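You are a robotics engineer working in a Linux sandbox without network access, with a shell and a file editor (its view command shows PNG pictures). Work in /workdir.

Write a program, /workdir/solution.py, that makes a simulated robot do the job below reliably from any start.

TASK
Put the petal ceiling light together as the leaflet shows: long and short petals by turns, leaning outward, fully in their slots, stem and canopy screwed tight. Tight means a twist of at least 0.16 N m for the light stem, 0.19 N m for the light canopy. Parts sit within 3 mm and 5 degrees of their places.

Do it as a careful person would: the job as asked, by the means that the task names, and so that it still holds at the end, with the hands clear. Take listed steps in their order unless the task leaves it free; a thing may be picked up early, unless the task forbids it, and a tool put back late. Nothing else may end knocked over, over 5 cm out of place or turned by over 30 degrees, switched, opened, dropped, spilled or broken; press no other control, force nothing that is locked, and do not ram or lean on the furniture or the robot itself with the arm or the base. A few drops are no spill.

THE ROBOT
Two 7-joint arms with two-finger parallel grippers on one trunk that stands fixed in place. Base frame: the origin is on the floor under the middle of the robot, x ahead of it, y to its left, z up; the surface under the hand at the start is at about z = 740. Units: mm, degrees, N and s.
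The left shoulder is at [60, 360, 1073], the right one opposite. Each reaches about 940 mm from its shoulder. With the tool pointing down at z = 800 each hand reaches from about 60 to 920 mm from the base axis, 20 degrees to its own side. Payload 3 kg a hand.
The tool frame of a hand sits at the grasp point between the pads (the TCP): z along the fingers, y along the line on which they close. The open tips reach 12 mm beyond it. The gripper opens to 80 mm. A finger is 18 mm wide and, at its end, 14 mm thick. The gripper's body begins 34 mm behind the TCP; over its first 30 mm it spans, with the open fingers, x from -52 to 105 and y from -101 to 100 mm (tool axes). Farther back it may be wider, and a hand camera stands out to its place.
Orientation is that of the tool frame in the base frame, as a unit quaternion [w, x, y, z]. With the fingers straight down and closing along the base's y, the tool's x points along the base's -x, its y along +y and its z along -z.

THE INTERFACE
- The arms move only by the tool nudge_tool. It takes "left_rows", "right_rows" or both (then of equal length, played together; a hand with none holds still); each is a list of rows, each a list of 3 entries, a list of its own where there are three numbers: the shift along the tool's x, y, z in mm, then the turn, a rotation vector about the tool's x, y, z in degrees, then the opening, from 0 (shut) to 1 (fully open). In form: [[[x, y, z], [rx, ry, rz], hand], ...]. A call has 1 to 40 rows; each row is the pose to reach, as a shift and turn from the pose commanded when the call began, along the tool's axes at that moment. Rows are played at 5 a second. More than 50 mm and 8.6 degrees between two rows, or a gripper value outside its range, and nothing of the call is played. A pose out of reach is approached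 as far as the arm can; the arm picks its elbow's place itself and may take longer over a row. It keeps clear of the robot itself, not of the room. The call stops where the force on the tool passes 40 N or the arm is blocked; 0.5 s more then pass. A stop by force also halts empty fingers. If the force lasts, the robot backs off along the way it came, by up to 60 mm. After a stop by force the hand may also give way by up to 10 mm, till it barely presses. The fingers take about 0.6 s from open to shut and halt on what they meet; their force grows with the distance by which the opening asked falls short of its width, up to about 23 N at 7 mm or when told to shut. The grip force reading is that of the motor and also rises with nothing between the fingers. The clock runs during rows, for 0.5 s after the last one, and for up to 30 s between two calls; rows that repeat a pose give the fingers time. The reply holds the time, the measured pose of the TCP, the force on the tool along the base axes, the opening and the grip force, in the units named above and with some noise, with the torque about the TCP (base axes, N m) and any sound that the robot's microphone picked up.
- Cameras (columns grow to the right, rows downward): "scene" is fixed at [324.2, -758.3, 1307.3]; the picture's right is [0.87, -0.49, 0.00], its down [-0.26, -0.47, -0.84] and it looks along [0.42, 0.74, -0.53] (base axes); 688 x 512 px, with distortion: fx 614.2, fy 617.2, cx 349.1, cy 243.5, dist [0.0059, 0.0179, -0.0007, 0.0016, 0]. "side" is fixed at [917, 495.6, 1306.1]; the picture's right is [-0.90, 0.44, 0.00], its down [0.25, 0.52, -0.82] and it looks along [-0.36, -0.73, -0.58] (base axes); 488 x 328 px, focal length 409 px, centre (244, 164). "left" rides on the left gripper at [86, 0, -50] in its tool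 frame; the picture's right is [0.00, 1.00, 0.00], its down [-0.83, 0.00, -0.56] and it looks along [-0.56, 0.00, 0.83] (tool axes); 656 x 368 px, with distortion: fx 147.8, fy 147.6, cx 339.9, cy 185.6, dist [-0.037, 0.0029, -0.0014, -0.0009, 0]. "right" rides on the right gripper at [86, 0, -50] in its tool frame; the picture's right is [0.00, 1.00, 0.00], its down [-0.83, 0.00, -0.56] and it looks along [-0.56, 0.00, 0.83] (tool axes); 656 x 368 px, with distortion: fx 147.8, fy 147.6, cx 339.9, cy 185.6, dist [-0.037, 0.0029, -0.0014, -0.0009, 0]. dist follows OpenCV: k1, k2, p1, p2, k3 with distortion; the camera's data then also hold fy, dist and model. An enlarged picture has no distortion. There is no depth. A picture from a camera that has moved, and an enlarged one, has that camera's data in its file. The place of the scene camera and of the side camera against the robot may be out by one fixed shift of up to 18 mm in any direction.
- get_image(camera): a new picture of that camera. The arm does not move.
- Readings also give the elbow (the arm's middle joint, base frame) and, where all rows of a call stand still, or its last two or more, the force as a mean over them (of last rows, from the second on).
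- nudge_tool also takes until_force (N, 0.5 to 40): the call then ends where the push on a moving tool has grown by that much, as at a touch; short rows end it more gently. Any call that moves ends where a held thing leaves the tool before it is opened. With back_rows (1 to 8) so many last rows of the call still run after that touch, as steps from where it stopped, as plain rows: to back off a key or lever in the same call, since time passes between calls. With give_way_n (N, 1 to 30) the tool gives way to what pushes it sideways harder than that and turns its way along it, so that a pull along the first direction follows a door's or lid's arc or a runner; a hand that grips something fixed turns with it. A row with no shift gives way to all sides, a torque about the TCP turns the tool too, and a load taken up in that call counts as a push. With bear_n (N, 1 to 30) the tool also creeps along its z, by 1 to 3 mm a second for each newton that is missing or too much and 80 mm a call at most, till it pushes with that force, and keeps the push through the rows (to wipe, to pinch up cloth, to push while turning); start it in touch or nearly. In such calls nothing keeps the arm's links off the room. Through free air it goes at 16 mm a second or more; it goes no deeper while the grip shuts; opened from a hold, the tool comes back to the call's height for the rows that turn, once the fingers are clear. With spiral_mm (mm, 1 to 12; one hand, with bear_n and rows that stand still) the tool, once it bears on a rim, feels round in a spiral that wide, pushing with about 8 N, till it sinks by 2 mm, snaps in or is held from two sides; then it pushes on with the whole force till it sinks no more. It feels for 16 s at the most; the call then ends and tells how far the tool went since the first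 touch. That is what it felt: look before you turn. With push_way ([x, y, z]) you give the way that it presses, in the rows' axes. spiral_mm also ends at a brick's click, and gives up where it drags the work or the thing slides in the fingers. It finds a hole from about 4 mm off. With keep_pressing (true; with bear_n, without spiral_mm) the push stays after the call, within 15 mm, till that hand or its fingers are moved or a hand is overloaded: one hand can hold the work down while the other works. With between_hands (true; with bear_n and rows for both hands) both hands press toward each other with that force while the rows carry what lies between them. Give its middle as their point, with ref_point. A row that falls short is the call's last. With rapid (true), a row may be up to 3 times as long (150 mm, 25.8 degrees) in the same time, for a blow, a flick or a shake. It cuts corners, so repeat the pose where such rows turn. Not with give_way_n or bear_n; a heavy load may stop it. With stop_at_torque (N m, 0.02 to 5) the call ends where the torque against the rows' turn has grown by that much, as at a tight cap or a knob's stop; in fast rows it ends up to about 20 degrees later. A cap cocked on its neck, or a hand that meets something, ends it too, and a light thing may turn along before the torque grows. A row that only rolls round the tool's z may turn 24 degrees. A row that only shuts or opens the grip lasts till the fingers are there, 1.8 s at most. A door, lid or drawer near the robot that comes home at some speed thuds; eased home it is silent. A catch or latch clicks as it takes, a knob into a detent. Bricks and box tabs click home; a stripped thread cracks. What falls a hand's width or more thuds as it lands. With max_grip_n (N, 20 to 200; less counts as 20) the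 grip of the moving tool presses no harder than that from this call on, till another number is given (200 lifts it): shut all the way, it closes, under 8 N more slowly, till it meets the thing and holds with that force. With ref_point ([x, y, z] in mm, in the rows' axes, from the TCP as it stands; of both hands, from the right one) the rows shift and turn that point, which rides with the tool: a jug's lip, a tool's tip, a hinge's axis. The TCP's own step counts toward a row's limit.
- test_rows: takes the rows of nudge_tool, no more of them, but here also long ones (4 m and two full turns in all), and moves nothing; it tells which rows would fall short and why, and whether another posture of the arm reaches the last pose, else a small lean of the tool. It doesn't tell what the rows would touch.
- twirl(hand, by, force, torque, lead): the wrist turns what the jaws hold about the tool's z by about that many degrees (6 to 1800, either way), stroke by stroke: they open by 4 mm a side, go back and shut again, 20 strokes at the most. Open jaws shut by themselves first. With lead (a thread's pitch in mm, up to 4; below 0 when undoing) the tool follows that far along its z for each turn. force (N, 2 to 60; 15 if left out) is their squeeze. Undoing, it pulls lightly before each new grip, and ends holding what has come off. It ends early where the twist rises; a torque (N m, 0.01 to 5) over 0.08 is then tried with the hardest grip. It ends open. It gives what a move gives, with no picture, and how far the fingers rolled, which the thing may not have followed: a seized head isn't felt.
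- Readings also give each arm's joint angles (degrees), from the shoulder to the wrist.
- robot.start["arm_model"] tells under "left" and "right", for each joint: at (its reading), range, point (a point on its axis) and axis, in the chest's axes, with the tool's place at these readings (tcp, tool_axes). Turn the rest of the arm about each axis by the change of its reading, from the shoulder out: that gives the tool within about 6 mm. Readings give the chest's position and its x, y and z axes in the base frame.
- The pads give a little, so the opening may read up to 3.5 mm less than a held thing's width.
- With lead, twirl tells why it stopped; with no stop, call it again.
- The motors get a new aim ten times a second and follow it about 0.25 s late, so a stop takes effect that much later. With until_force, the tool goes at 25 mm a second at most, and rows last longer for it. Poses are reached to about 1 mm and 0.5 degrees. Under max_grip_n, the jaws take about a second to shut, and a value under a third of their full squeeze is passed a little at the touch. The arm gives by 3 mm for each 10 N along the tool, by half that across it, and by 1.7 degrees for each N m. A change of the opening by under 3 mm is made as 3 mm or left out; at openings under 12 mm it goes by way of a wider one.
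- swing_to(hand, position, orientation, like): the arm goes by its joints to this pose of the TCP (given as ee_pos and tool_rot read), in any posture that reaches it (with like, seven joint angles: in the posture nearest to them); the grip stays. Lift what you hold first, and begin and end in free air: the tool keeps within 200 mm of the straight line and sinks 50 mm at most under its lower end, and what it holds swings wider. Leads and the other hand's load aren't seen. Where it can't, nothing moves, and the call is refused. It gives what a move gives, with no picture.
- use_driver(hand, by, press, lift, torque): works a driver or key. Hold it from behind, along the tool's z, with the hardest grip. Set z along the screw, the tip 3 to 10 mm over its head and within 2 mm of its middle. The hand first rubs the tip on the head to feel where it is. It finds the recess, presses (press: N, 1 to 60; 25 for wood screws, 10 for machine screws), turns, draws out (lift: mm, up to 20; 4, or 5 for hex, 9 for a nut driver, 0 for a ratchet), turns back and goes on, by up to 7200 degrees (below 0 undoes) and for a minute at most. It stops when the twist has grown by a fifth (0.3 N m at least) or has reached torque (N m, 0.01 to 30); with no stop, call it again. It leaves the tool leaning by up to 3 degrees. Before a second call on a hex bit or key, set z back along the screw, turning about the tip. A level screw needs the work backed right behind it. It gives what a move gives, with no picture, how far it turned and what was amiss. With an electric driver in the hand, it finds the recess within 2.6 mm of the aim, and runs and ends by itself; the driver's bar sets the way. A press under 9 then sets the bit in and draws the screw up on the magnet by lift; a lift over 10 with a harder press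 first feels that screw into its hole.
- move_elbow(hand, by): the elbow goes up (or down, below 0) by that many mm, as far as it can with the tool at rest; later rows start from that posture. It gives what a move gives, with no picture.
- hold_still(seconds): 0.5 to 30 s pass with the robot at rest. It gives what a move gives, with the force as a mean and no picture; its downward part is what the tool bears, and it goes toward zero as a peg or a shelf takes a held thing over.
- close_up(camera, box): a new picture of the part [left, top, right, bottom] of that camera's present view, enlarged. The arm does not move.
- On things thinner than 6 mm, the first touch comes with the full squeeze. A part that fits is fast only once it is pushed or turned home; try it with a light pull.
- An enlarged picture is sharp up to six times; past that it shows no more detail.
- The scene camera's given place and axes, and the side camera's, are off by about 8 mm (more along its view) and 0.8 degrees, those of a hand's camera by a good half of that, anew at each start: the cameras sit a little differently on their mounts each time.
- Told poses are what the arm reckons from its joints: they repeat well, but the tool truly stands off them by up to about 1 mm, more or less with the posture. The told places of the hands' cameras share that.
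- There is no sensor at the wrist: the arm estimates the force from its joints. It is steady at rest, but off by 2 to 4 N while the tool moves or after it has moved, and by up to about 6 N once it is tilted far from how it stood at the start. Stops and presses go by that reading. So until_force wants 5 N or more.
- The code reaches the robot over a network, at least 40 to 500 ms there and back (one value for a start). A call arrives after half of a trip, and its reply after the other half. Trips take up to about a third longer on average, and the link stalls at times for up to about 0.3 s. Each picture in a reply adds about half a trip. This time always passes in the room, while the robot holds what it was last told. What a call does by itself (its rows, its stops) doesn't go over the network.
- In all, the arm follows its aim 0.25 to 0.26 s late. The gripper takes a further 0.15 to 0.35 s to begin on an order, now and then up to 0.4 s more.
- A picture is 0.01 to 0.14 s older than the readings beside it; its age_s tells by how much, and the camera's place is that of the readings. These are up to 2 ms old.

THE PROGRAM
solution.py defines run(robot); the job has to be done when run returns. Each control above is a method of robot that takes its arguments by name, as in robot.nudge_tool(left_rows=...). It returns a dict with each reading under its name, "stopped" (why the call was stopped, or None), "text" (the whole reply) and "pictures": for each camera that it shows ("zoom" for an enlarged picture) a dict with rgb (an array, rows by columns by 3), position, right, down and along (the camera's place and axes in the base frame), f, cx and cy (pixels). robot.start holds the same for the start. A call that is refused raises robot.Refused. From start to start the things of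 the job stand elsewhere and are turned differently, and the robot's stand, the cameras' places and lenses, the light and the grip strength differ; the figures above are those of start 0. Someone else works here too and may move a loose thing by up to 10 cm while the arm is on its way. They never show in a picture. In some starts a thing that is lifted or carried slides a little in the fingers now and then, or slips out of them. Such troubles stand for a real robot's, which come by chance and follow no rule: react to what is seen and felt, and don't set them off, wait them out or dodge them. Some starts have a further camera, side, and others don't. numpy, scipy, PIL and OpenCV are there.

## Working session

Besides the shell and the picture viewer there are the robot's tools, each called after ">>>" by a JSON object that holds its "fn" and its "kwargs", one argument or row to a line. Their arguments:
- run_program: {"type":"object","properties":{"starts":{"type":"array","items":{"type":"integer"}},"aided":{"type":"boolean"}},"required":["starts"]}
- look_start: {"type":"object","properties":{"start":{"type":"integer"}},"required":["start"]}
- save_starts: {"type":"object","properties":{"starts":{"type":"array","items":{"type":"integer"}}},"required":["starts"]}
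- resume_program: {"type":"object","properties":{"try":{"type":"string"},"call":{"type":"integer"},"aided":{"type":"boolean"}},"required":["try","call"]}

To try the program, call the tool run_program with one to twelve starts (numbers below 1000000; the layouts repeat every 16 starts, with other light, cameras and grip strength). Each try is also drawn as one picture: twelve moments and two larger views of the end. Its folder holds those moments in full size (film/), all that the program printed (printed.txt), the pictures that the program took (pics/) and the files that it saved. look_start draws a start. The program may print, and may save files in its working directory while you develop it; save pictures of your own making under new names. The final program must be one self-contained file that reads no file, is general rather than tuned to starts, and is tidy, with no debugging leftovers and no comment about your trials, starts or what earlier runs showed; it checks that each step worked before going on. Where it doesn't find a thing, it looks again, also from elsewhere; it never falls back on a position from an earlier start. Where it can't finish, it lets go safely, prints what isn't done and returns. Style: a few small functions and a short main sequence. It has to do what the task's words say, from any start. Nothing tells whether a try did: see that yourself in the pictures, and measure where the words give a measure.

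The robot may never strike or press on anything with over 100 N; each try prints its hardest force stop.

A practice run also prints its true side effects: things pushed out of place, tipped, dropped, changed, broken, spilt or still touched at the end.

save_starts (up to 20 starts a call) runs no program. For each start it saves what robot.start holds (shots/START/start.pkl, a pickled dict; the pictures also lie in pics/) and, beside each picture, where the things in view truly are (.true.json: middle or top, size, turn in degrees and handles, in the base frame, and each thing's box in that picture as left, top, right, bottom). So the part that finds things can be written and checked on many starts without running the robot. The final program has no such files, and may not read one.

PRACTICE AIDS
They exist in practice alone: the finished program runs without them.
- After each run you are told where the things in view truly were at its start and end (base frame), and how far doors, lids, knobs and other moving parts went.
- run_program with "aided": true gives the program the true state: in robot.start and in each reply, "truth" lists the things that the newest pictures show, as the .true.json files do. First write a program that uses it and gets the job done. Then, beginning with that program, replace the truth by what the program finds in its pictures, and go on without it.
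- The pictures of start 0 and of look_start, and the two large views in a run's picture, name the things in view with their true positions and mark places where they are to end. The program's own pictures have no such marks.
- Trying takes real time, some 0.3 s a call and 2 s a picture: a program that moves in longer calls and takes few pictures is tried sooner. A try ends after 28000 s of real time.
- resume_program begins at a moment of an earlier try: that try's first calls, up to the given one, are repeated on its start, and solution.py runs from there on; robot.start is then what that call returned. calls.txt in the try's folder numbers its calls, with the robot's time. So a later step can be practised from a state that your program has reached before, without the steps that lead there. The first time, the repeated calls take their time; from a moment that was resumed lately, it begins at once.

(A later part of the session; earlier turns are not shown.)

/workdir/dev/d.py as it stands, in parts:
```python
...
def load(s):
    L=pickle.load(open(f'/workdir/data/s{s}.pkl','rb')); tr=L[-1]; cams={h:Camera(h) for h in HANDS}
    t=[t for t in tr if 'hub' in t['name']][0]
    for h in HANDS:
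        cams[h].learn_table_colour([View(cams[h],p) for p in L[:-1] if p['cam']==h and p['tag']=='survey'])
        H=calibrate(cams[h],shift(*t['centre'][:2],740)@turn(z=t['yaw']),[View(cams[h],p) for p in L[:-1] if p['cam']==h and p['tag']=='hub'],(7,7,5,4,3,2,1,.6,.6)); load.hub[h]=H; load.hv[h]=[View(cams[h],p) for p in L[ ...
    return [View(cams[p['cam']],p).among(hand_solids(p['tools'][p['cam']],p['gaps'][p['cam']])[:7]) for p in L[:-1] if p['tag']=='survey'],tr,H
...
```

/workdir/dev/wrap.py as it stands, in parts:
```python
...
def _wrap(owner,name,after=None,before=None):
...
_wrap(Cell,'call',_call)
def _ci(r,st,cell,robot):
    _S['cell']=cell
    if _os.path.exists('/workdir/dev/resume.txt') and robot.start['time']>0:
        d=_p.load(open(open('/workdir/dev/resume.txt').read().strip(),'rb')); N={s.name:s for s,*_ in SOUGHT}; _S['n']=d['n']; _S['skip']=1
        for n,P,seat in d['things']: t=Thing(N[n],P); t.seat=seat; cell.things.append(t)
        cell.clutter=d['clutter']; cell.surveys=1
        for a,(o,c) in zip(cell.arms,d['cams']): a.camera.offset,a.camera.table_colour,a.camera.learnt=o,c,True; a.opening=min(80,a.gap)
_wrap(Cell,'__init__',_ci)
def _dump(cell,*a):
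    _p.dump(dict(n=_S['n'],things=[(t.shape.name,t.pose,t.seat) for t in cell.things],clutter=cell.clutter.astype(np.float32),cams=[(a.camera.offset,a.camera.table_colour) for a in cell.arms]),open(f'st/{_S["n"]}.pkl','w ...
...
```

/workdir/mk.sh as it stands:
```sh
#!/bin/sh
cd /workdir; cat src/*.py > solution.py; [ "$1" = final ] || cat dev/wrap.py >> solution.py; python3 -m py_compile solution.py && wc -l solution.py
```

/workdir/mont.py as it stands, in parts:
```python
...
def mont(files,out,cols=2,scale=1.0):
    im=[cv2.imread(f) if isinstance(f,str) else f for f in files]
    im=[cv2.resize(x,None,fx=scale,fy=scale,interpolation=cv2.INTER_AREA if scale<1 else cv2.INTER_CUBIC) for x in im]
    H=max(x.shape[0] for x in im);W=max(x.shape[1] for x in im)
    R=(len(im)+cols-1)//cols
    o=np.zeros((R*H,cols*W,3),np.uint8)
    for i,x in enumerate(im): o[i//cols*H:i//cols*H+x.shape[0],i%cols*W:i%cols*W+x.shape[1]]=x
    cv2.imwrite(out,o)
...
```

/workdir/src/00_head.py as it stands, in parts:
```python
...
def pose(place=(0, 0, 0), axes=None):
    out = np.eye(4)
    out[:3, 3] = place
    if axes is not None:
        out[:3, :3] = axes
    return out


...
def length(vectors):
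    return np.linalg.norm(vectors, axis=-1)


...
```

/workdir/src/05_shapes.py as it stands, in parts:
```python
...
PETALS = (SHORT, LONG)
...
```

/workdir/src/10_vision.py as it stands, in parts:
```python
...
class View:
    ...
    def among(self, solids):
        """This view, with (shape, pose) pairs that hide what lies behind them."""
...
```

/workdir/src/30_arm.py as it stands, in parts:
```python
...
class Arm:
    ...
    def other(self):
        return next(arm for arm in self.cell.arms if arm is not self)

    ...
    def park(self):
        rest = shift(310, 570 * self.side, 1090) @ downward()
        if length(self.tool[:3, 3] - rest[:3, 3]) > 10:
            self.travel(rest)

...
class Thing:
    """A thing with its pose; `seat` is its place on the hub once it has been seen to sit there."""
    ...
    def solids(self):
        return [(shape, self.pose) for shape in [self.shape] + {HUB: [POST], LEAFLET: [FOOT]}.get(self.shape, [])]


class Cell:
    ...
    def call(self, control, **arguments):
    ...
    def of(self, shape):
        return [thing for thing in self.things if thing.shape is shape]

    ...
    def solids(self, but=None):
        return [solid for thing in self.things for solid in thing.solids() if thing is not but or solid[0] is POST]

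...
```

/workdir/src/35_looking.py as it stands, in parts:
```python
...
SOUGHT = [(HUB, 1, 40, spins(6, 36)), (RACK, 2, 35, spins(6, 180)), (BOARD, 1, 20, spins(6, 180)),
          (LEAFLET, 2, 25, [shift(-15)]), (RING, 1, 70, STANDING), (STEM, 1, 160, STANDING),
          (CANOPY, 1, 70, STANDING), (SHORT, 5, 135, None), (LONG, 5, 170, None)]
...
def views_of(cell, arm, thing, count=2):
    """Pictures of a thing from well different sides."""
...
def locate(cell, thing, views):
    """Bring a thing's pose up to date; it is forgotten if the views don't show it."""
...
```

```bash
cd /workdir; ls runs/; ls runs/014_start2; grep -n "" runs/014_start2/log.txt | awk -F'[][ ]' '{n=$2+0; if(n>=240 && n<=520) print}' | cut -d: -f2- | cut -c1-170 | head -110
```

```text
002_start0
003_start0
004_start16
004_start17
004_start18
004_start19
004_start20
004_start21
004_start22
004_start23
005_start24
005_start25
005_start26
005_start27
005_start28
005_start29
005_start30
005_start31
006_start0
007_start0
008_start0
009_start0
010_start0
011_start0
012_start0
013_start10
013_start5
014_start2
calls.txt
film
film.png
log.txt
o
pics
printed.txt
solution.py
st
[244 458s]   locate short petal[651 -99 802] [1.3 0.8 0.7 0.1 2.3 0. ] s0.81 truth[ 0.4 -0.3 -0.6]
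[245 458s]   locate hub[ 590 -123  757] [-0.1  0.3  0.   0.  -0.  -0. ] s0.93 truth[-0.5 -0.5 15. ]
[245 458s]   seat 1.5 [-0.8  0.4  0.4] 2.1816040579659535
[245 458s] done [('ri', 1), ('sh', 3), ('lo', 0), ('st', 0), ('ca', 0)] cpu137
[245 458s] INSTALL short petal
[245 458s]  chose short petal[478  73 746] left
[250 472s]   locate short petal[479  73 746] [ 0.  -0.3  0.5  0.3 -0.3  0.5] s0.84 truth[-0.6 -0.5  0.3]
[250 472s]  grasp w13/25@-15 tilt0 c4.5 5.0
[253 477s]   locate short petal[479  73 746] [-0.   0.   0.  -0.  -0.1 -0. ] s0.81 truth[-0.6 -0.5  0.3]
[257 484s]   touch left [-0.2 -0.5 -0. ] [-0.4, 0.3, -0.2]
[258 485s]   closed left 12.1 [0.6, 0.4, 0.2]
[262 490s] TROUBLE Lost the short petal is not seen in the left hand @ install bring pick look_at_held
[262 490s]  set_down short petal[478  72 814]
[267 500s]   stop nudge_tool ['left_rows'] stopped in row 11 (left hand): the force on the tool changed by as much as was asked; the commanded pose now l
[267 500s]   touch left [ 0.1 -0.3 -2.7] [0.6, 0.1, 0.1]
[309 568s] stock cpu9 hub:1 rack:2 board:1 leaflet:2 ring:1 stem:1 canopy:1 short petal:5 long petal:5 clutter 60127
[309 568s]     stem[ 836 -190  817] canopy[ 840 -257  766] short petal[ 690 -101  745] short petal[480 221 746] long petal[ 706 -302  745] long petal[ 460 -276  757] long
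[309 568s] INSTALL short petal
[309 568s]  chose short petal[480 221 746] right
[317 602s]   locate short petal[480 221 746] [-0.4  0.8  0.5 -0.3 -0.  -0.2] s0.99 truth[ 0.4 -1.3  0.4]
[317 602s]  grasp w39/51@47 tilt0 c4.3 4.5
[322 615s]   locate short petal[480 221 746] [ 0.   0.1  0.   0.1 -0.   0. ] s0.99 truth[ 0.5 -1.3  0.4]
[326 621s]   touch left [-0.  -0.3 -0.9] [1.4, 0.3, 1.0]
[327 623s]   closed right 38.3 [1.3, 0.4, 1.0]
[330 628s]   held right by right [-0.2  0.8  0.1 -0.8 -1.3  0.2] s0.84 gap38.3 truth[ 1.  -1.2  1.1]
[330 628s]  meet Fw2/22@79 tilt64 c0.2 [516.1  72.5 900. ] giver [-0.2  0.9 -0.4] taker [-0.4 -0.8 -0.4]
[333 637s]   held right by right [-1.7 -1.2  0.8 -0.2 -0.8 -0.2] s0.75 gap38.3 truth[ 1.  -2.4  1.4]
[337 647s]   held right by left [  0.2  -1.4 -10.6  -2.    3.2  -1.9] s0.83 gap38.3 truth[6.2 6.2 4.8]
[339 650s]   held right by left [-1.  -1.7  2.1  1.  -0.2  0. ] s0.87 gap38.3 truth[6.2 3.7 3.8]
[343 656s]   touch left [ 0.2  0.1 -0.2] [0.7, -0.8, 1.3]
[345 658s]   closed left 3.1 [0.4, -0.7, 2.9]
[350 670s]   held left by left [ 1.8  2.5  4.   0.4 -2.5 -1.2] s0.86 gap2.9 truth[2.3 0.9 2.2]
[352 675s]   locate hub[ 590 -123  757] [-0.1 -0.1  0.   0.   0.   0. ] s0.75 truth[-0.4 -0.4 15. ]
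[353 675s]   held left by left [ 0.1 -0.9 -0.  -0.4 -0.2  1.7] s0.73 gap2.9 truth[ 0.8 -2.2  2.5]
[356 678s]   locate hub[ 590 -123  757] [ 0.  -0.3 -0.  -0.  -0.   0. ] s0.68 truth[-0.3 -0.1 15. ]
[357 678s]   held left by left [-0.  -1.9 -2.4 -0.5 -0.1 -0.3] s0.77 gap2.9 truth[ 1.7 -3.5  4.9]
[361 682s]   locate hub[ 591 -123  757] [ 0.1  0.3 -0.   0.  -0.   0. ] s0.68 truth[-0.5 -0.3 15. ]
[362 682s]   held left by left [-0.1 -0.6  0.6  0.1  0.  -0.2] s0.80 gap2.9 truth[ 2.  -4.3  5. ]
[362 682s]   lined [-0.5  0.2 18.9] 0.5428399753274873
[366 688s]   stop nudge_tool ['left_rows'] stopped in row 9 (left hand): the force on the tool changed by as much as was asked; the commanded pose now li
[366 688s]   touch left [  0.3  -0.2 -12.7] [-0.6, -1.0, -0.2]
[367 690s]   stop nudge_tool ['left_rows'] stopped in row 4 (left hand): the force on the tool changed by as much as was asked; the commanded pose now li
[367 690s]   touch left [  0.3  -0.2 -12.7] [1.3, -0.7, 1.5]
[369 691s]   locate hub[ 590 -122  757] [-0.2  0.3  0.   0.   0.  -0. ] s0.68 truth[-0.4 -0.7 15. ]
[370 691s]   held left by left [-0.2 -0.4 -1.6 -0.4  0.2 -0.1] s0.85 gap2.9 truth[ 3.1 -5.   6.1]
[370 691s]   lined [-0.1  0.1 18.9] 0.4205701846698077
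[374 698s]   stop nudge_tool ['left_rows'] stopped in row 11 (left hand): the force on the tool changed by as much as was asked; the commanded pose now l
[374 698s]   touch left [ -0.   -0.  -11.5] [1.9, 0.1, 1.8]
[375 699s]   stop nudge_tool ['left_rows'] stopped in row 4 (left hand): the force on the tool changed by as much as was asked; the commanded pose now li
[375 699s]   touch left [  0.   -0.5 -11.2] [0.8, 0.4, 1.2]
[377 701s]   locate hub[ 590 -122  757] [-0.1 -0.2 -0.   0.   0.  -0. ] s0.68 truth[-0.2 -0.5 15. ]
[378 701s]   held left by left [-0.3 -0.6 -0.9 -0.1  0.1 -0.1] s0.79 gap2.9 truth[ 3.2 -5.   7.1]
[382 704s]   locate hub[ 590 -123  757] [ 0.2 -0.2  0.   0.  -0.   0. ] s0.69 truth[-0.4 -0.3 15. ]
[383 704s]   held left by left [0.  0.9 1.1 0.  0.1 0.2] s0.80 gap2.9 truth[ 1.9 -4.4  5.8]
[385 706s]   locate hub[ 590 -123  757] [-0.1  0.   0.   0.   0.   0. ] s0.70 truth[-0.2 -0.3 15. ]
[386 706s]   held left by left [ 0.2 -0.8 -1.  -0.1  0.  -0.1] s0.82 gap2.9 truth[ 3.  -5.4  6.6]
[390 710s]   locate hub[ 590 -123  757] [ 0.1  0.1 -0.   0.  -0.   0.1] s0.69 truth[-0.3 -0.4 15. ]
[391 710s]   held left by left [ 0.6  2.9  3.5  1.1 -0.3  0.5] s0.80 gap2.9 truth[ 0.7 -2.9  3.2]
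[393 713s]   lined [ 0.3 -0.3 19.1] 0.24039780531702287
[397 717s]   stop nudge_tool ['left_rows'] stopped in row 8 (left hand): the force on the tool changed by as much as was asked; the commanded pose now li
[397 717s]   touch left [ -0.4  -0.9 -14.1] [1.0, 0.0, 1.0]
[398 719s]   stop nudge_tool ['left_rows'] stopped in row 4 (left hand): the force on the tool changed by as much as was asked; the commanded pose now li
[398 719s]   touch left [  0.1  -0.9 -13.8] [-0.2, 0.7, 0.2]
[400 720s]   locate hub[ 590 -123  757] [ 0.1 -0.3 -0.  -0.  -0.  -0.1] s0.70 truth[-0.3 -0.1 15. ]
[401 720s]   held left by left [-0.7 -3.  -4.1 -1.3  0.2 -0.6] s0.82 gap2.9 truth[ 2.7 -5.7  7.5]
[405 724s]   locate hub[ 590 -123  757] [ 0.1  0.3 -0.   0.  -0.   0. ] s0.68 truth[-0.4 -0.3 15. ]
[406 724s]   held left by left [ 0.2  0.6  1.4  0.3 -0.2  0.2] s0.81 gap2.9 truth[ 2.7 -4.7  6.6]
[410 727s]   locate hub[ 590 -123  757] [-0.1  0.2  0.   0.   0.  -0. ] s0.70 truth[-0.4 -0.5 15. ]
[411 727s]   held left by left [-0.3  0.2 -0.  -0.1  0.1  0. ] s0.82 gap2.9 truth[ 2.3 -4.2  5.9]
[411 727s]   lined [ 0.1 -0.1 18.9] 0.4199305330647863
[415 734s]   stop nudge_tool ['left_rows'] stopped in row 10 (left hand): the force on the tool changed by as much as was asked; the commanded pose now l
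[415 734s]   touch left [  0.5  -0.5 -11.6] [-1.2, 1.4, 1.8]
[416 735s]   stop nudge_tool ['left_rows'] stopped in row 5 (left hand): the force on the tool changed by as much as was asked; the commanded pose now li
[416 735s]   touch left [  0.2  -0.4 -11.3] [-0.5, 1.2, 0.6]
[419 738s]   locate hub[ 590 -123  757] [ 0.2 -0.3 -0.   0.  -0.   0. ] s0.69 truth[-0.4 -0.1 15. ]
[420 738s]   held left by left [ 0.7  2.3  3.   0.8 -0.1  0.3] s0.81 gap2.9 truth[ 0.9 -3.3  3.5]
[424 741s]   locate hub[ 590 -122  757] [-0.2  0.3  0.   0.   0.   0. ] s0.67 truth[-0.3 -0.5 15. ]
[425 741s]   held left by left [-0.5 -3.4 -3.7 -0.6  0.2 -0.6] s0.87 gap2.9 truth[ 2.6 -5.7  7. ]
[429 745s]   locate hub[ 590 -123  757] [ 0. -0. -0.  0. -0.  0.] s0.70 truth[-0.4 -0.5 15. ]
[430 745s]   held left by left [ 0.1  2.4  2.9  0.5 -0.1  0.6] s0.79 gap2.9 truth[ 1.5 -3.9  4.5]
[434 748s]   locate hub[ 590 -123  757] [ 0.1 -0.1 -0.  -0.  -0.  -0. ] s0.69 truth[-0.5 -0.4 15.1]
[435 748s]   held left by left [-0.3 -1.5 -2.1 -0.7  0.1 -0.2] s0.83 gap2.9 truth[ 2.2 -5.1  6.2]
[438 752s]   lined [-0.1 -0.2 19.8] 0.3956553886948037
[442 757s]   stop nudge_tool ['left_rows'] stopped in row 8 (left hand): the force on the tool changed by as much as was asked; the commanded pose now li
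[442 757s]   touch left [  0.7  -1.3 -11.8] [0.6, 0.0, 2.9]
[443 758s]   stop nudge_tool ['left_rows'] stopped in row 5 (left hand): the force on the tool changed by as much as was asked; the commanded pose now li
[443 758s]   touch left [  0.3  -0.9 -11.5] [-0.1, -0.1, 2.4]
[445 760s]   locate hub[ 590 -122  757] [-0.1  0.2  0.   0.   0.   0. ] s0.69 truth[-0.4 -0.6 15. ]
[446 760s]   held left by left [ 0.5  1.3  2.   0.5 -0.3  0. ] s0.77 gap2.9 truth[ 1.4 -3.3  3.7]
[450 763s]   locate hub[ 590 -123  757] [-0.1 -0.3 -0.   0.  -0.  -0. ] s0.68 truth[-0.2 -0.4 15. ]
[451 763s]   held left by left [-1.4 -2.5 -3.8  0.3  1.4 -0.6] s0.82 gap2.9 truth[ 2.9 -6.1  7.9]
[455 767s]   locate hub[ 590 -123  757] [ 0.2 -0.1 -0.   0.  -0.  -0. ] s0.68 truth[-0.4 -0.2 15. ]
[456 767s]   held left by left [ 0.3 -1.  -1.6 -1.3 -0.5 -0.2] s0.85 gap2.9 truth[ 4.1 -6.7 10.1]
[460 771s]   locate hub[ 590 -123  757] [-0.2  0.2  0.   0.   0.   0. ] s0.69 truth[-0.2 -0.5 15. ]
[461 771s]   held left by left [ 0.8  2.1  4.   0.4 -0.9  0.6] s0.90 gap2.9 truth[ 2.3 -4.9  5.8]
[463 773s]   lined [ 0.1  0.6 18.6] 0.2919530318628894
[467 778s]   stop nudge_tool ['left_rows'] stopped in row 9 (left hand): the force on the tool changed by as much as was asked; the commanded pose now li
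[467 778s]   touch left [  0.2  -1.1 -11.8] [1.3, 0.3, 0.9]
[468 780s]   stop nudge_tool ['left_rows'] stopped in row 4 (left hand): the force on the tool changed by as much as was asked; the commanded pose now li
[468 780s]   touch left [ -0.1  -1.3 -11.7] [2.4, -0.6, 2.0]
[470 782s] TROUBLE Trouble the short petal does not go in @ install bring insert
[470 782s]  set_down short petal[ 555 -175  857]
[476 797s]   touch left [-0.4 -0.4  0.4] [0.4, -0.1, -0.4]
[478 800s] INSTALL short petal
[478 800s]  chose short petal[479 220 789] left
[482 809s] TROUBLE Lost the short petal is not where it was @ install examine locate
```

View /workdir/start0/pics/000_scene.png

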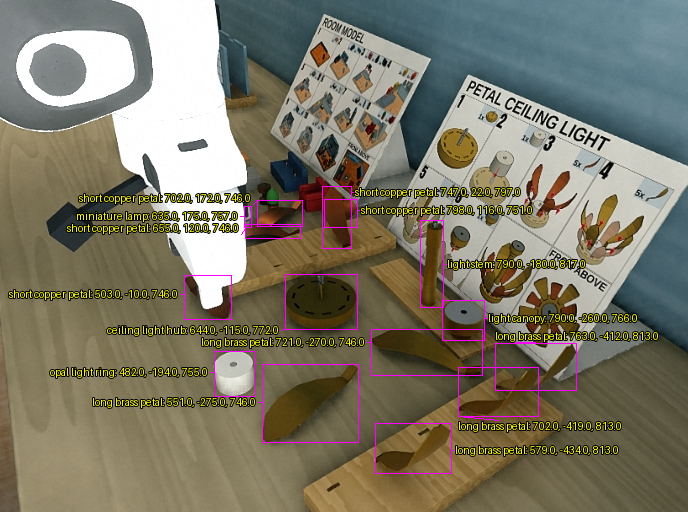

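```bash
cd /workdir/runs/014_start2; ls o | tr '\n' ' ' | cut -c1-1500; cd /workdir; cat mont.py; python3 mont.py v/a.png 3 0.9 runs/014_start2/o/026[12]_sh.jpg runs/014_start2/o/033[0379]_sh.jpg runs/014_start2/o/035[07]_sh.jpg runs/014_start2/o/0456_sh.jpg
```

```text
0080_ri.jpg 0084_ri.jpg 0092_ri.jpg 0095_hu.jpg 0096_ri.jpg 0100_hu.jpg 0101_ri.jpg 0112_ri.jpg 0113_hu.jpg 0120_sh.jpg 0124_sh.jpg 0132_sh.jpg 0134_hu.jpg 0135_sh.jpg 0139_hu.jpg 0140_sh.jpg 0147_hu.jpg 0148_sh.jpg 0152_hu.jpg 0153_sh.jpg 0155_hu.jpg 0156_sh.jpg 0160_hu.jpg 0161_sh.jpg 0174_sh.jpg 0175_hu.jpg 0179_sh.jpg 0182_sh.jpg 0190_sh.jpg 0192_hu.jpg 0193_sh.jpg 0197_hu.jpg 0198_sh.jpg 0208_sh.jpg 0209_hu.jpg 0213_sh.jpg 0216_sh.jpg 0222_sh.jpg 0224_hu.jpg 0225_sh.jpg 0229_hu.jpg 0230_sh.jpg 0233_hu.jpg 0234_sh.jpg 0244_sh.jpg 0245_hu.jpg 0250_sh.jpg 0253_sh.jpg 0261_sh.jpg 0262_sh.jpg 0317_sh.jpg 0322_sh.jpg 0330_sh.jpg 0333_sh.jpg 0337_sh.jpg 0339_sh.jpg 0350_sh.jpg 0352_hu.jpg 0353_sh.jpg 0356_hu.jpg 0357_sh.jpg 0361_hu.jpg 0362_sh.jpg 0369_hu.jpg 0370_sh.jpg 0377_hu.jpg 0378_sh.jpg 0382_hu.jpg 0383_sh.jpg 0385_hu.jpg 0386_sh.jpg 0390_hu.jpg 0391_sh.jpg 0400_hu.jpg 0401_sh.jpg 0405_hu.jpg 0406_sh.jpg 0410_hu.jpg 0411_sh.jpg 0419_hu.jpg 0420_sh.jpg 0424_hu.jpg 0425_sh.jpg 0429_hu.jpg 0430_sh.jpg 0434_hu.jpg 0435_sh.jpg 0445_hu.jpg 0446_sh.jpg 0450_hu.jpg 0451_sh.jpg 0455_hu.jpg 0456_sh.jpg 0460_hu.jpg 0461_sh.jpg 0482_sh.jpg 0530_sh.jpg 0534_sh.jpg 0542_sh.jpg 0546_sh.jpg 0550_sh.jpg 0552_sh.jpg 0563_sh.jpg 0566_sh.jpg 0570_sh.jpg 0572_sh.jpg 0581_sh.jpg 0583_sh.jpg 0587_sh.jpg 0589_sh.jpg 0599_sh.jpg 0604_hu.jpg 0605_sh.jpg 0609_hu.jpg 0610_sh.jpg 0614_hu.jpg 0615_sh.jpg 0619_hu.jpg 0620_sh.jpg 0630_hu.jpg 0631_sh.jpg 0635_hu.jpg 0636_sh.jpg 0640_hu.jpg 0641_sh.jpg 
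import cv2,numpy as np,sys
def mont(files,out,cols=2,scale=1.0):
    im=[cv2.imread(f) if isinstance(f,str) else f for f in files]
    im=[cv2.resize(x,None,fx=scale,fy=scale,interpolation=cv2.INTER_AREA if scale<1 else cv2.INTER_CUBIC) for x in im]
    H=max(x.shape[0] for x in im);W=max(x.shape[1] for x in im)
    R=(len(im)+cols-1)//cols
    o=np.zeros((R*H,cols*W,3),np.uint8)
    for i,x in enumerate(im): o[i//cols*H:i//cols*H+x.shape[0],i%cols*W:i%cols*W+x.shape[1]]=x
    cv2.imwrite(out,o)
if __name__=='__main__': mont(sys.argv[4:],sys.argv[1],int(sys.argv[2]),float(sys.argv[3]))
```

View /workdir/v/a.png

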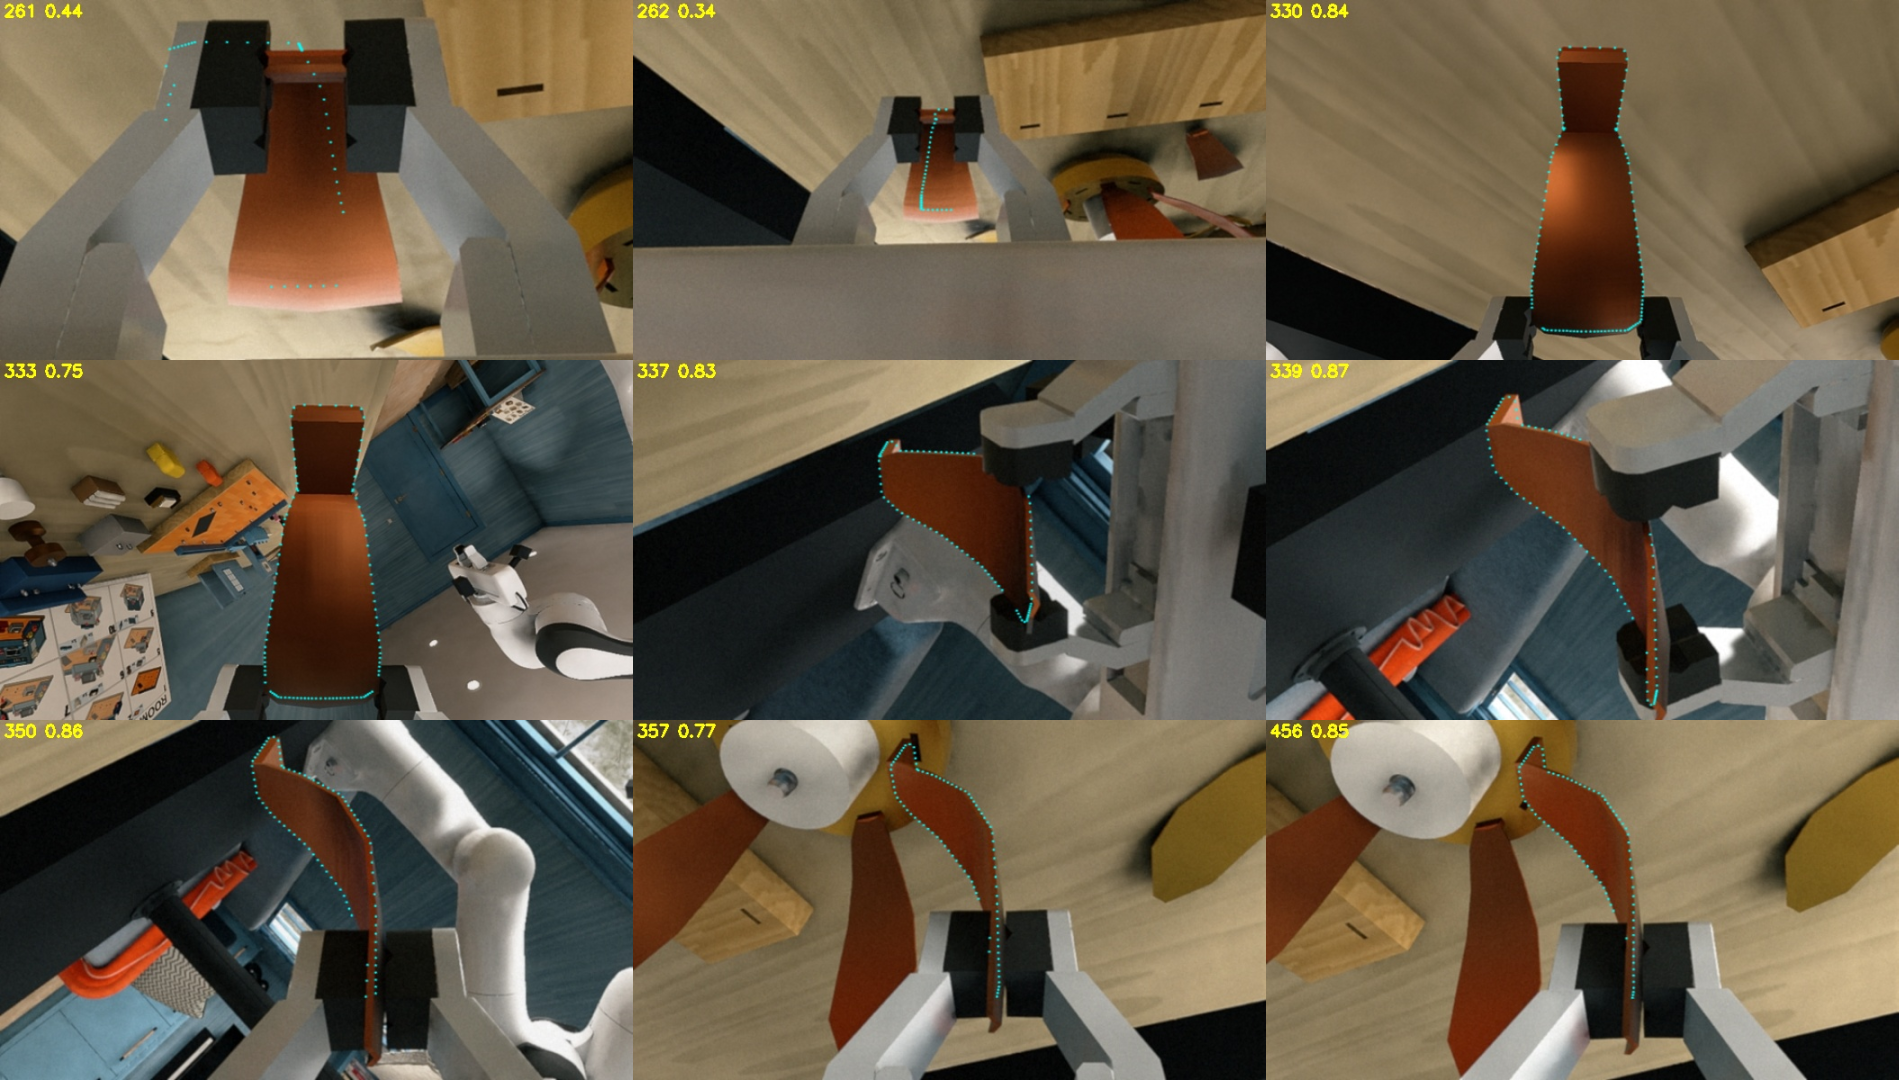

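```bash
cd /workdir; ls dev; ls runs/014_start2/pics | sed -n '100,112p'; ls runs/014_start2/pics | wc -l; sed -n '335,340p' runs/014_start2/calls.txt | cut -c1-200; f=$(ls runs/014_start2/pics/*.json | sed -n 100p); cat $f | head -c 700
```

```text
c1.py
cal0.npy
d.py
e1.py
e2.py
e3.py
e4.py
e5.py
e6.py
e7.py
e8.py
e9.py
g1.py
g2.py
g3.py
geo.py
lib0.py
lib1.py
lib2.py
long.npy
map.py
short.npy
t1.py
t10.py
t2.py
t3.py
t4.py
t5.py
t6.py
t7.py
t8.py
t9.py
wrap.py
146_zoom.png
149_zoom.json
149_zoom.png
153_zoom.json
153_zoom.png
162_zoom.json
162_zoom.png
164_zoom.json
164_zoom.png
165_zoom.json
165_zoom.png
169_zoom.json
169_zoom.png
472
335 644.3 s nudge_tool
336 647.4 s nudge_tool
337 647.5 s close_up
338 650.0 s nudge_tool
339 650.1 s close_up
340 651.2 s nudge_tool
{"position": [680.4, -409.9, 1084.4], "right": [-0.0016, 1.0, -0.0003], "down": [0.8259, 0.0015, 0.5638], "along": [0.5638, 0.0007, -0.8259], "f": 264.1, "cx": 326.1, "cy": 265.3, "age_s": 0.039}
```

```bash
cd /workdir; ls runs/014_start2/pics | grep png | awk -F_ '$1>=255 && $1<=362' | tr '\n' ' '; python3 - <<'E'
import cv2,numpy as np
from mont import mont
d='runs/014_start2/pics/'
ims=[cv2.imread(d+f'{n}_zoom.png') for n in (261,330,339,350)]
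print([i.shape for i in ims])
mont([ims[0][200:,180:480],ims[1][300:,200:460],ims[2][150:,300:520],ims[3][100:,280:480]],'v/a.png',4,1.8)
E
cat dev/g3.py | head -50
```

```text
258_zoom.png 260_zoom.png 261_zoom.png 265_zoom.png 266_zoom.png 270_zoom.png 271_zoom.png 279_zoom.png 281_zoom.png 282_zoom.png 284_zoom.png 288_zoom.png 291_zoom.png 299_zoom.png 300_zoom.png 312_zoom.png 314_zoom.png 316_zoom.png 318_zoom.png 321_zoom.png 323_zoom.png 325_zoom.png 327_zoom.png 329_zoom.png 333_zoom.png 335_zoom.png 338_zoom.png 340_zoom.png 342_zoom.png 344_zoom.png 346_zoom.png 348_zoom.png 350_zoom.png 357_zoom.png 359_zoom.png from g2 import *
x=np.load('dev/long.npy'); x[13:16]=[6,5.5,19]; V=L[9:14]
x=fit(V,petal,x,[i for i in range(len(x)) if i not in(7,9,10,11,12)],[3,2,2],cal=lambda x:cal,verbose=0)
x=fit(V,petal,x,[i for i in range(len(x))],[2,2,2],cal=lambda x:cal)
print(x[:6],x[6:13]);print(x[13:].reshape(-1,3)); W=loft(x[6:]).reshape(-1,3); print(W.max(0)-W.min(0), X(x[:6])@[*(W.max(0)+W.min(0))/2,1], np.degrees(np.arccos(X(x[:6])[2,2]))); np.save('dev/long.npy',x)
import json
def ray(p,u): return cam_T(p)[:3,:3]@[(u[0]-p['cx'])/p['f'],(u[1]-p['cy'])/p['f'],1]
def atz(p,u,z): d=ray(p,u); return np.array(p['position'])+d*(z-p['position'][2])/d[2]
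for s,leafs in((0,[[(483,295),(585,94),(880,212),(700,472)],[(337,166),(404,18),(538,73),(447,253)]]),(4,[[(586-0,355),(790,314),(650,700),(434,585)]]),(12,[[(621,270),(820,157),(774,504),(559,519)]])):
    p=json.load(open(f'shots/{s}/pics/000_scene.json'))
    for q in leafs:
        q=np.array(q)*.8
        def res(x):
            a=rv([0,0,x[2]]); w,h,l=x[3:6]; up=a@[np.sin(np.radians(l)),0,np.cos(np.radians(l))]; c=np.array([x[0],x[1],742]); y=a[:,1]*w/2
            return (proj(p,np.array([c+y,c+y+up*h,c-y+up*h,c-y]))-q).ravel()
        r=least_squares(res,[850,0,0,350,300,25],loss='soft_l1'); print(s,r.x,abs(r.fun).max())
p=L[19]
for u in[(103,46),(560,48),(532,145)]: print('board',atz(p,u,748))
p=json.load(open('shots/12/pics/000_scene.json'))
for u in[(315,390),(535,482),(514,541),(286,445),(440,168),(637,222),(624,261),(425,210)]: print('rack',atz(p,np.array(u)*.8,762))
for s in (6,7,14):
  for f in('scene','left','right'):
    for t in json.load(open(f'shots/{s}/pics/000_{f}.true.json'))['things']:
        if 'petal' not in t['name'] and 'light' not in t['name'] or 'block' in t['name']: print(s,f,t['name'],t['centre'],t['size'],t['yaw'])[ WARN:0@0.044] global loadsave.cpp:275 findDecoder imread_('runs/014_start2/pics/330_zoom.png'): can't open/read file: check file path/integrity
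[ WARN:0@0.045] global loadsave.cpp:275 findDecoder imread_('runs/014_start2/pics/339_zoom.png'): can't open/read file: check file path/integrity
Traceback (most recent call last):
  File "<stdin>", line 5, in <module>
AttributeError: 'NoneType' object has no attribute 'shape'
```

View /workdir/v/a.png

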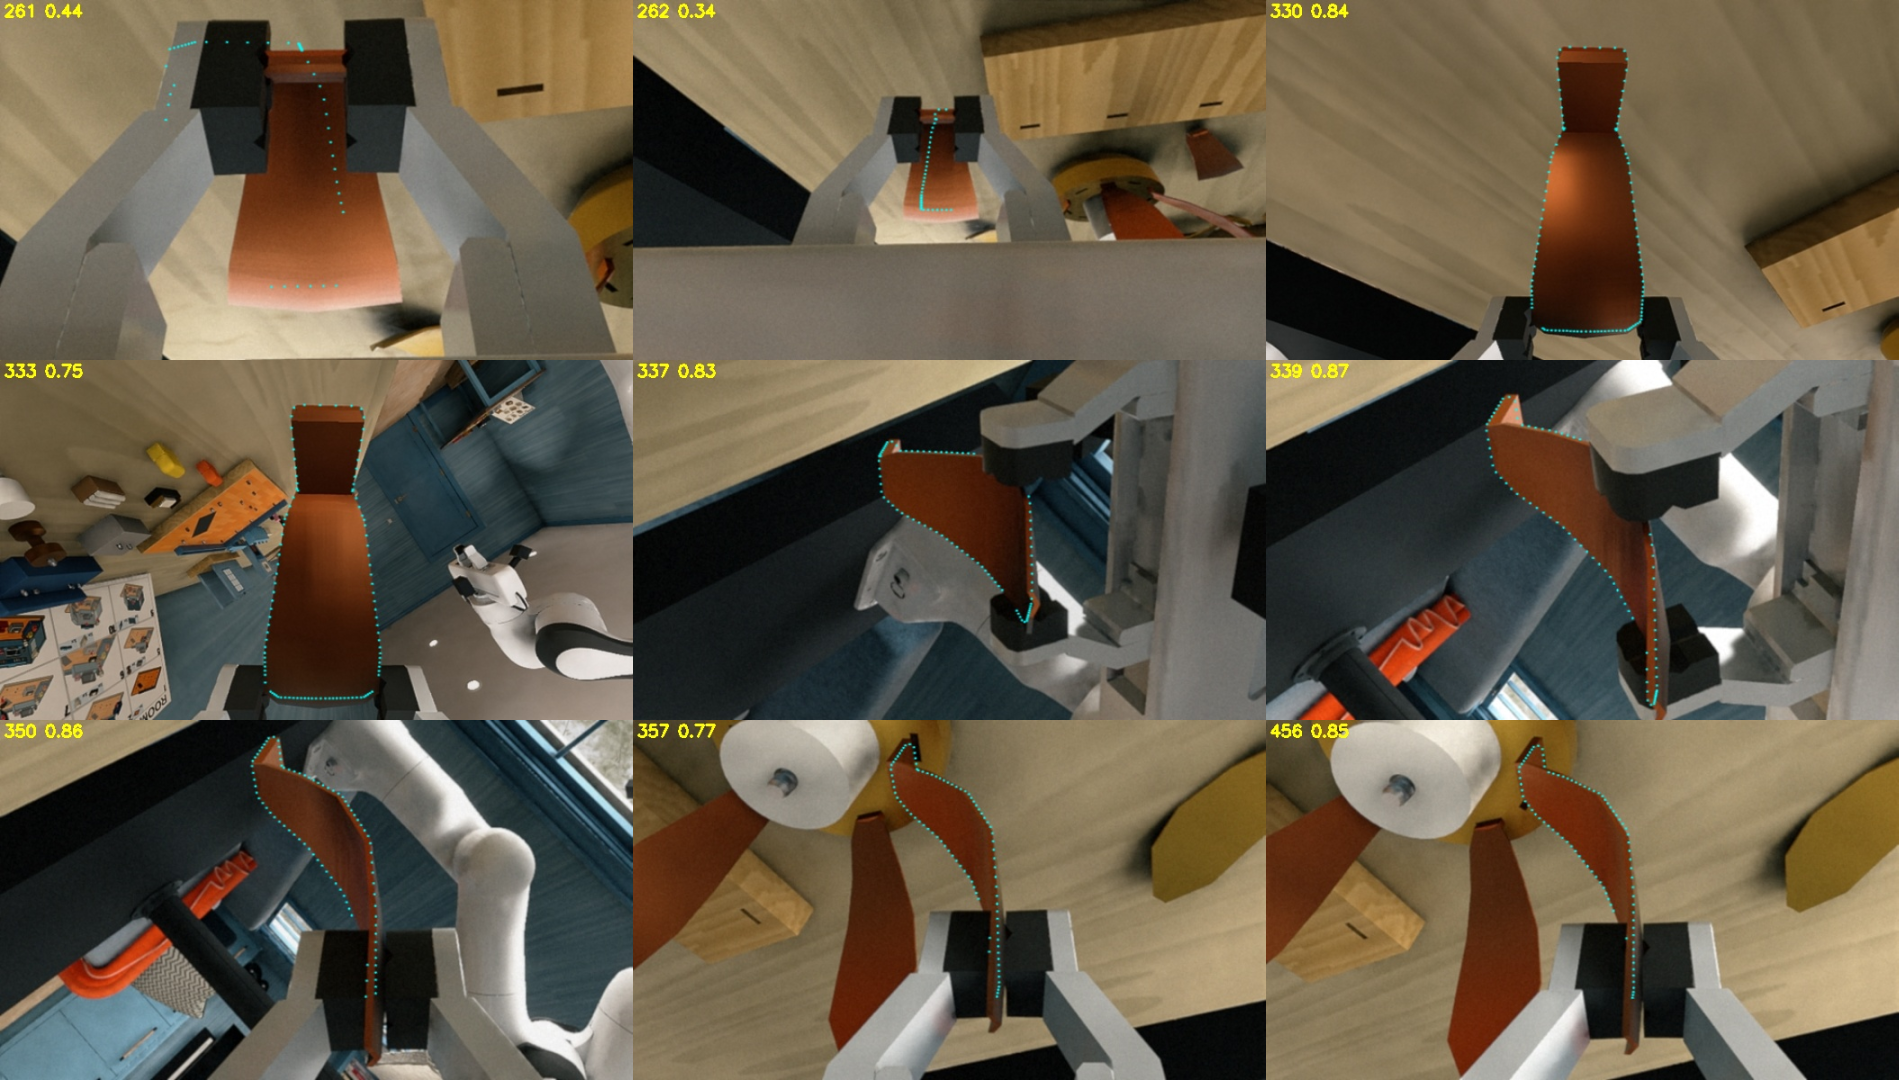

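```bash
cd /workdir; head -8 runs/014_start2/log.txt | cut -c1-420; ls runs/014_start2/st | sort -n | tr '\n' ' '; grep -v "locate hub\|  held\|touch left\|stop nudge" runs/014_start2/log.txt | awk -F'[][ ]' '{n=$2+0; if(n>=520) print}' | cut -c1-150 | uniq | head -40
cat > dev/extra.py <<'E'
def install(cell,shape):
    out=[]
    for sh in PETALS:
        ts=sorted(cell.of(sh),key=lambda t:(t.pose[2,2]<.9,length(t.pose[:2,3]-(560,0))))
        for t in (ts[0],[t for t in ts if t.pose[2,2]<.9][0]):
            arm=cell.arms[int(t.pose[1,3]>0)]; arm.other.park()
            vs=views_of(cell,arm,t,9); locate(cell,t,vs)
            vs=[v.among(cell.solids(but=t)) for v in vs]
            out.append((sh.name,t.pose,[dict(rgb=v.rgb,told=v.told,f=v.focal,c=v.centre,off=v.camera.offset,tc=v.camera.table_colour,near=v.nearness.astype(np.float16)) for v in vs]))
    _p.dump(out,open('petals.pkl','wb')); raise SystemError
E
./mk.sh
```

```text
[56 99s] camera left [3.19, 4.35, -0.7, 0.13, 0.57, 0.54] [ 590.5 -122.6  740.     0.     0.   -15. ]  truth[-0.5 -0.4 15. ]
[76 146s] camera right [0.56, -1.22, 4.52, 0.24, -0.22, -0.07] [ 589.7 -122.   740.     0.     0.   -15.1]  truth[ 0.3 -1.  15. ]
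[76 146s] stock cpu62 hub:1 rack:2 board:1 leaflet:2 ring:1 stem:1 canopy:1 short petal:5 long petal:5 clutter 56368
[76 146s]     ring[ 833 -111  763] stem[ 836 -191  817] canopy[ 840 -257  765] short petal[ 690 -101  745] short petal[478  73 746] short petal[779  24 796] short petal[594  39 796] short petal[656  34 797] long petal[ 706 -302  746] long petal[ 460 -276  757] long petal[ 775 -394  813] long petal[ 836 -388  813] long petal[ 644 -456  718]
[76 146s] INSTALL ring
[76 146s]  chose ring[ 833 -111  763] right
[80 183s]   locate ring[ 832 -110  763] [-0.5  0.2 -0.1  0.  -0.   0.8] s0.86 truth[ 0.9 -0.5 -0.2]
[80 183s]  grasp Fw48/62@23 tilt20 c0.8 1.8
76.pkl 113.pkl 175.pkl 209.pkl 245.pkl 309.pkl 478.pkl 522.pkl 712.pkl [522 874s] stock cpu14 hub:1 rack:2 board:1 leaflet:2 ring:1 stem:1 canopy:1 short petal:5 long petal:5 clutter 57575
[522 874s]     stem[ 836 -191  817] canopy[ 840 -257  766] short petal[ 690 -101  745] long petal[ 706 -302  746] long petal[ 460 -277  757] long peta
[522 874s] INSTALL short petal
[522 874s]  chose short petal[471 232 751] right
[530 914s]   locate short petal[470 233 752] [-1.1 -0.1 -1.   0.6 -0.2  0.7] s0.97 truth[ 0.3 -0.7 -0.8]
[530 914s]  grasp w13/25@-10 tilt12 c4.0 4.6
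[534 923s]   locate short petal[470 233 752] [ 0.1  0.1 -0.1  0.  -0.   0.1] s0.98 truth[ 0.3 -0.8 -0.7]
[539 931s]   closed right 12.1 [-2.0, 0.5, 1.7]
[542 936s]  meet w39/51@54 tilt56 c0.3 [562.8  71.8 888.6] giver [-0.4  0.7 -0.6] taker [ 0.  -0.8 -0.6]
[558 966s]   closed left 38.3 [-0.8, 0.3, 1.5]
[563 978s]  meet w13/25@-14 tilt74 c0.0 [556.5  74.2 943.1] giver [-0.1 -1.  -0.2] taker [ 0.1  1.  -0.3]
[576 1007s]   closed right 12.5 [1.3, 2.1, -1.3]
[581 1016s]  meet Fw2/22@79 tilt87 c0.2 [489.9  65.7 941.2] giver [ 0.2  1.  -0. ] taker [-0.1 -1.  -0.1]
[594 1043s]   closed left 2.4 [-3.3, -1.8, 2.8]
[623 1085s]   lined [-0.7  0.8 19.2] 0.413978576175744
[649 1106s]   lined [-0.3 -0.4 19. ] 0.34387968945036046
[675 1128s]   lined [-0.4  0.4 19.1] 0.20697948067768113
[701 1150s]   lined [ 0.  -0.5 17.8] 0.24777434759783368
[705 1156s]  inserted [ 0.1 -0.3 -2.2] 0.2550266144046998 -108.0
[711 1164s]   locate short petal[ 555 -178  801] [ 1.8  0.8  0.7 -0.2  2.2  0. ] s0.95 truth[-0.2 -0.3  0.3]
[712 1164s]   seat 1.5 [-0.2 -0.2 -0.6] 2.0817297703973434
[712 1164s] done [('ri', 1), ('sh', 4), ('lo', 0), ('st', 0), ('ca', 0)] cpu226
[712 1164s] INSTALL short petal
[712 1164s]  chose short petal[ 690 -101  745] right
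[720 1190s]   locate short petal[ 690 -101  745] [-0.2  0.5 -0.2  0.3  0.2  0.3] s0.99 truth[ 0.1 -1.6  0.6]
[720 1190s]  grasp w39/51@51 tilt46 c10.4 13.6
[725 1204s]   locate short petal[ 690 -101  745] [ 0.   0.1 -0.  -0.   0.1 -0.1] s0.99 truth[ 0.2 -1.6  0.6]
[730 1212s]   closed right 38.3 [1.4, 0.7, 0.2]
[733 1218s]  meet w13/25@-14 tilt57 c0.0 [545.6 127.6 892.5] giver [-0.4  0.7 -0.6] taker [ 0.1 -0.8 -0.5]
[733 1218s] TROUBLE Trouble the right arm has no clear way @ install bring hand_over travel
[733 1218s]  set_down short petal[ 692 -153  770]
[733 1218s] TROUBLE Trouble the right arm has no clear way @ _run_code empty_hands set_down travel
[733 1218s]  set_down short petal[ 692 -153  770]
[733 1218s] TROUBLE Trouble the right arm has no clear way @ _run_code empty_hands set_down travel
[733 1218s]  set_down short petal[ 692 -153  770]
[733 1218s] TROUBLE Trouble the right arm has no clear way @ _run_code empty_hands set_down travel
[733 1218s]  set_down short petal[ 692 -153  770]
[733 1218s] TROUBLE Trouble the right arm has no clear way @ _run_code empty_hands set_down travel
[733 1218s]  set_down short petal[ 692 -153  770]
[733 1218s] TROUBLE Trouble the right arm has no clear way @ _run_code empty_hands set_down travel
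1670 solution.py
```

```bash
cd /workdir; echo /workdir/runs/014_start2/st/76.pkl > dev/resume.txt
```

```text
(no output)
```

>>> {"fn": "resume_program", "kwargs": {
  "try": "014_start2",
  "call": 76,
  "aided": true
}}

```text
start 2: the program crashed; ended at 146 s after 0 calls; force stops 0; side effects: none; picture: runs/015_start2/film.png
truly, at the start (base frame, mm): ceiling light hub middle [590.0, -123.0, 772.0], turned 21.0 degrees; long brass petal middle [460.0, -277.0, 756.0], turned 115.0 degrees; long brass petal middle [599.0, -461.0, 748.0], turned -135.0 degrees; long brass petal middle [706.0, -303.0, 746.0], turned -172.0 degrees; long brass petal middle [775.0, -396.0, 813.0], turned -85.0 degrees; long brass petal middle [837.0, -390.0, 813.0], turned -85.0 degrees; short copper petal middle [779.0, 24.0, 797.0], turned 85.0 degrees; short copper petal middle [690.0, -103.0, 746.0], turned -67.0 degrees; short copper petal middle [656.0, 35.0, 797.0], turned 85.0 degrees; short copper petal middle [594.0, 40.0, 797.0], turned 85.0 degrees; short copper petal middle [478.0, 72.0, 746.0], turned -106.0 degrees; opal light ring middle [833.0, -111.0, 763.0], turned 92.0 degrees; light stem middle [836.0, -191.0, 817.0], turned 92.0 degrees; light canopy middle [840.0, -258.0, 766.0], turned -156.0 degrees; miniature lamp middle [685.0, 175.0, 757.0], turned -94.0 degrees; copper petal block middle [656.0, 37.0, 751.0], turned 85.0 degrees
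truly, at the end (base frame, mm): ceiling light hub middle [590.0, -123.0, 772.0], turned 21.0 degrees; long brass petal middle [460.0, -277.0, 756.0], turned 115.0 degrees; long brass petal middle [599.0, -461.0, 748.0], turned -135.0 degrees; long brass petal middle [706.0, -303.0, 746.0], turned -172.0 degrees; long brass petal middle [775.0, -396.0, 813.0], turned -85.0 degrees; long brass petal middle [837.0, -390.0, 813.0], turned -85.0 degrees; short copper petal middle [779.0, 24.0, 797.0], turned 85.0 degrees; short copper petal middle [690.0, -103.0, 746.0], turned -67.0 degrees; short copper petal middle [656.0, 35.0, 797.0], turned 85.0 degrees; short copper petal middle [594.0, 40.0, 797.0], turned 85.0 degrees; short copper petal middle [478.0, 72.0, 746.0], turned -106.0 degrees; opal light ring middle [833.0, -111.0, 763.0], turned 92.0 degrees; light stem middle [836.0, -191.0, 817.0], turned 92.0 degrees; light canopy middle [840.0, -258.0, 766.0], turned -156.0 degrees; copper petal block middle [656.0, 37.0, 751.0], turned 85.0 degrees; light parts board middle [836.0, -191.0, 749.0], turned -88.0 degrees
Traceback (most recent call last):
  File "solution.py", line 1668, in run
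    try: _run(robot)
         ~~~~^^^^^^^
  File "solution.py", line 1575, in run
    cell, troubles, look_again = Cell(robot), [], True
                                 ~~~~^^^^^^^
  File "solution.py", line 1605, in g
    r=f(*a,**k)
  File "solution.py", line 944, in __init__
    self.arms = [Arm(self, name) for name in HANDS]
                 ~~~^^^^^^^^^^^^
  File "solution.py", line 803, in __init__
    self.camera, self.lens = Camera(name), start["pictures"][name]
                                           ~~~~~~~~~~~~~~~~~^^^^^^
KeyError: 'right'

During handling of the above exception, another exception occurred:

Traceback (most recent call last):
  File "solution.py", line 1669, in run
    except Exception: L(_tb.format_exc()); print(_tb.format_exc()[-600:])
                      ~^^^^^^^^^^^^^^^^^^
  File "solution.py", line 1600, in L
    def L(*a): print(f'[{_S["n"]} {_S["cell"].readings["time"]:.0f}s]',*a,file=_log)
                                   ^^^^^^^^^^^^^^^^^^^
AttributeError: 'NoneType' object has no attribute 'readings'
```

```bash
cd /workdir; python3 - <<'E'
s=open('dev/wrap.py').read()
a=s.index('def _ci('); b=s.index('def _dump(')
s=s[:a]+'''def _pre(cell,robot):
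    _S['cell']=cell; _S['res']=None
    if robot.start.get('time',1)>0:
        f=open('/workdir/dev/resume.txt').read().strip(); _S['res']=_p.load(open(f,'rb')); robot.start=_p.load(open(_os.path.dirname(f)+'/start.pkl','rb'))
    _p.dump(dict(robot.start),open('st/start.pkl','wb'))
def _ci(r,st,cell,robot):
    d=_S['res']
    if d:
        N={s.name:s for s,*_ in SOUGHT}; _S['n']=d['n']; _S['skip']=1; cell.call('hold_still',seconds=.5)
        for n,P,seat in d['things']: t=Thing(N[n],P); t.seat=seat; cell.things.append(t)
        cell.clutter=d['clutter']; cell.surveys=1
        for a,(o,c) in zip(cell.arms,d['cams']): a.camera.offset,a.camera.table_colour,a.camera.learnt=o,c,True; a.opening=min(80,a.gap)
_wrap(Cell,'__init__',_ci,_pre)
'''+s[b:]
open('dev/wrap.py','w').write(s)
E
cp shots/2/start.pkl runs/014_start2/st/start.pkl; ./mk.sh
```

```text
1675 solution.py
```

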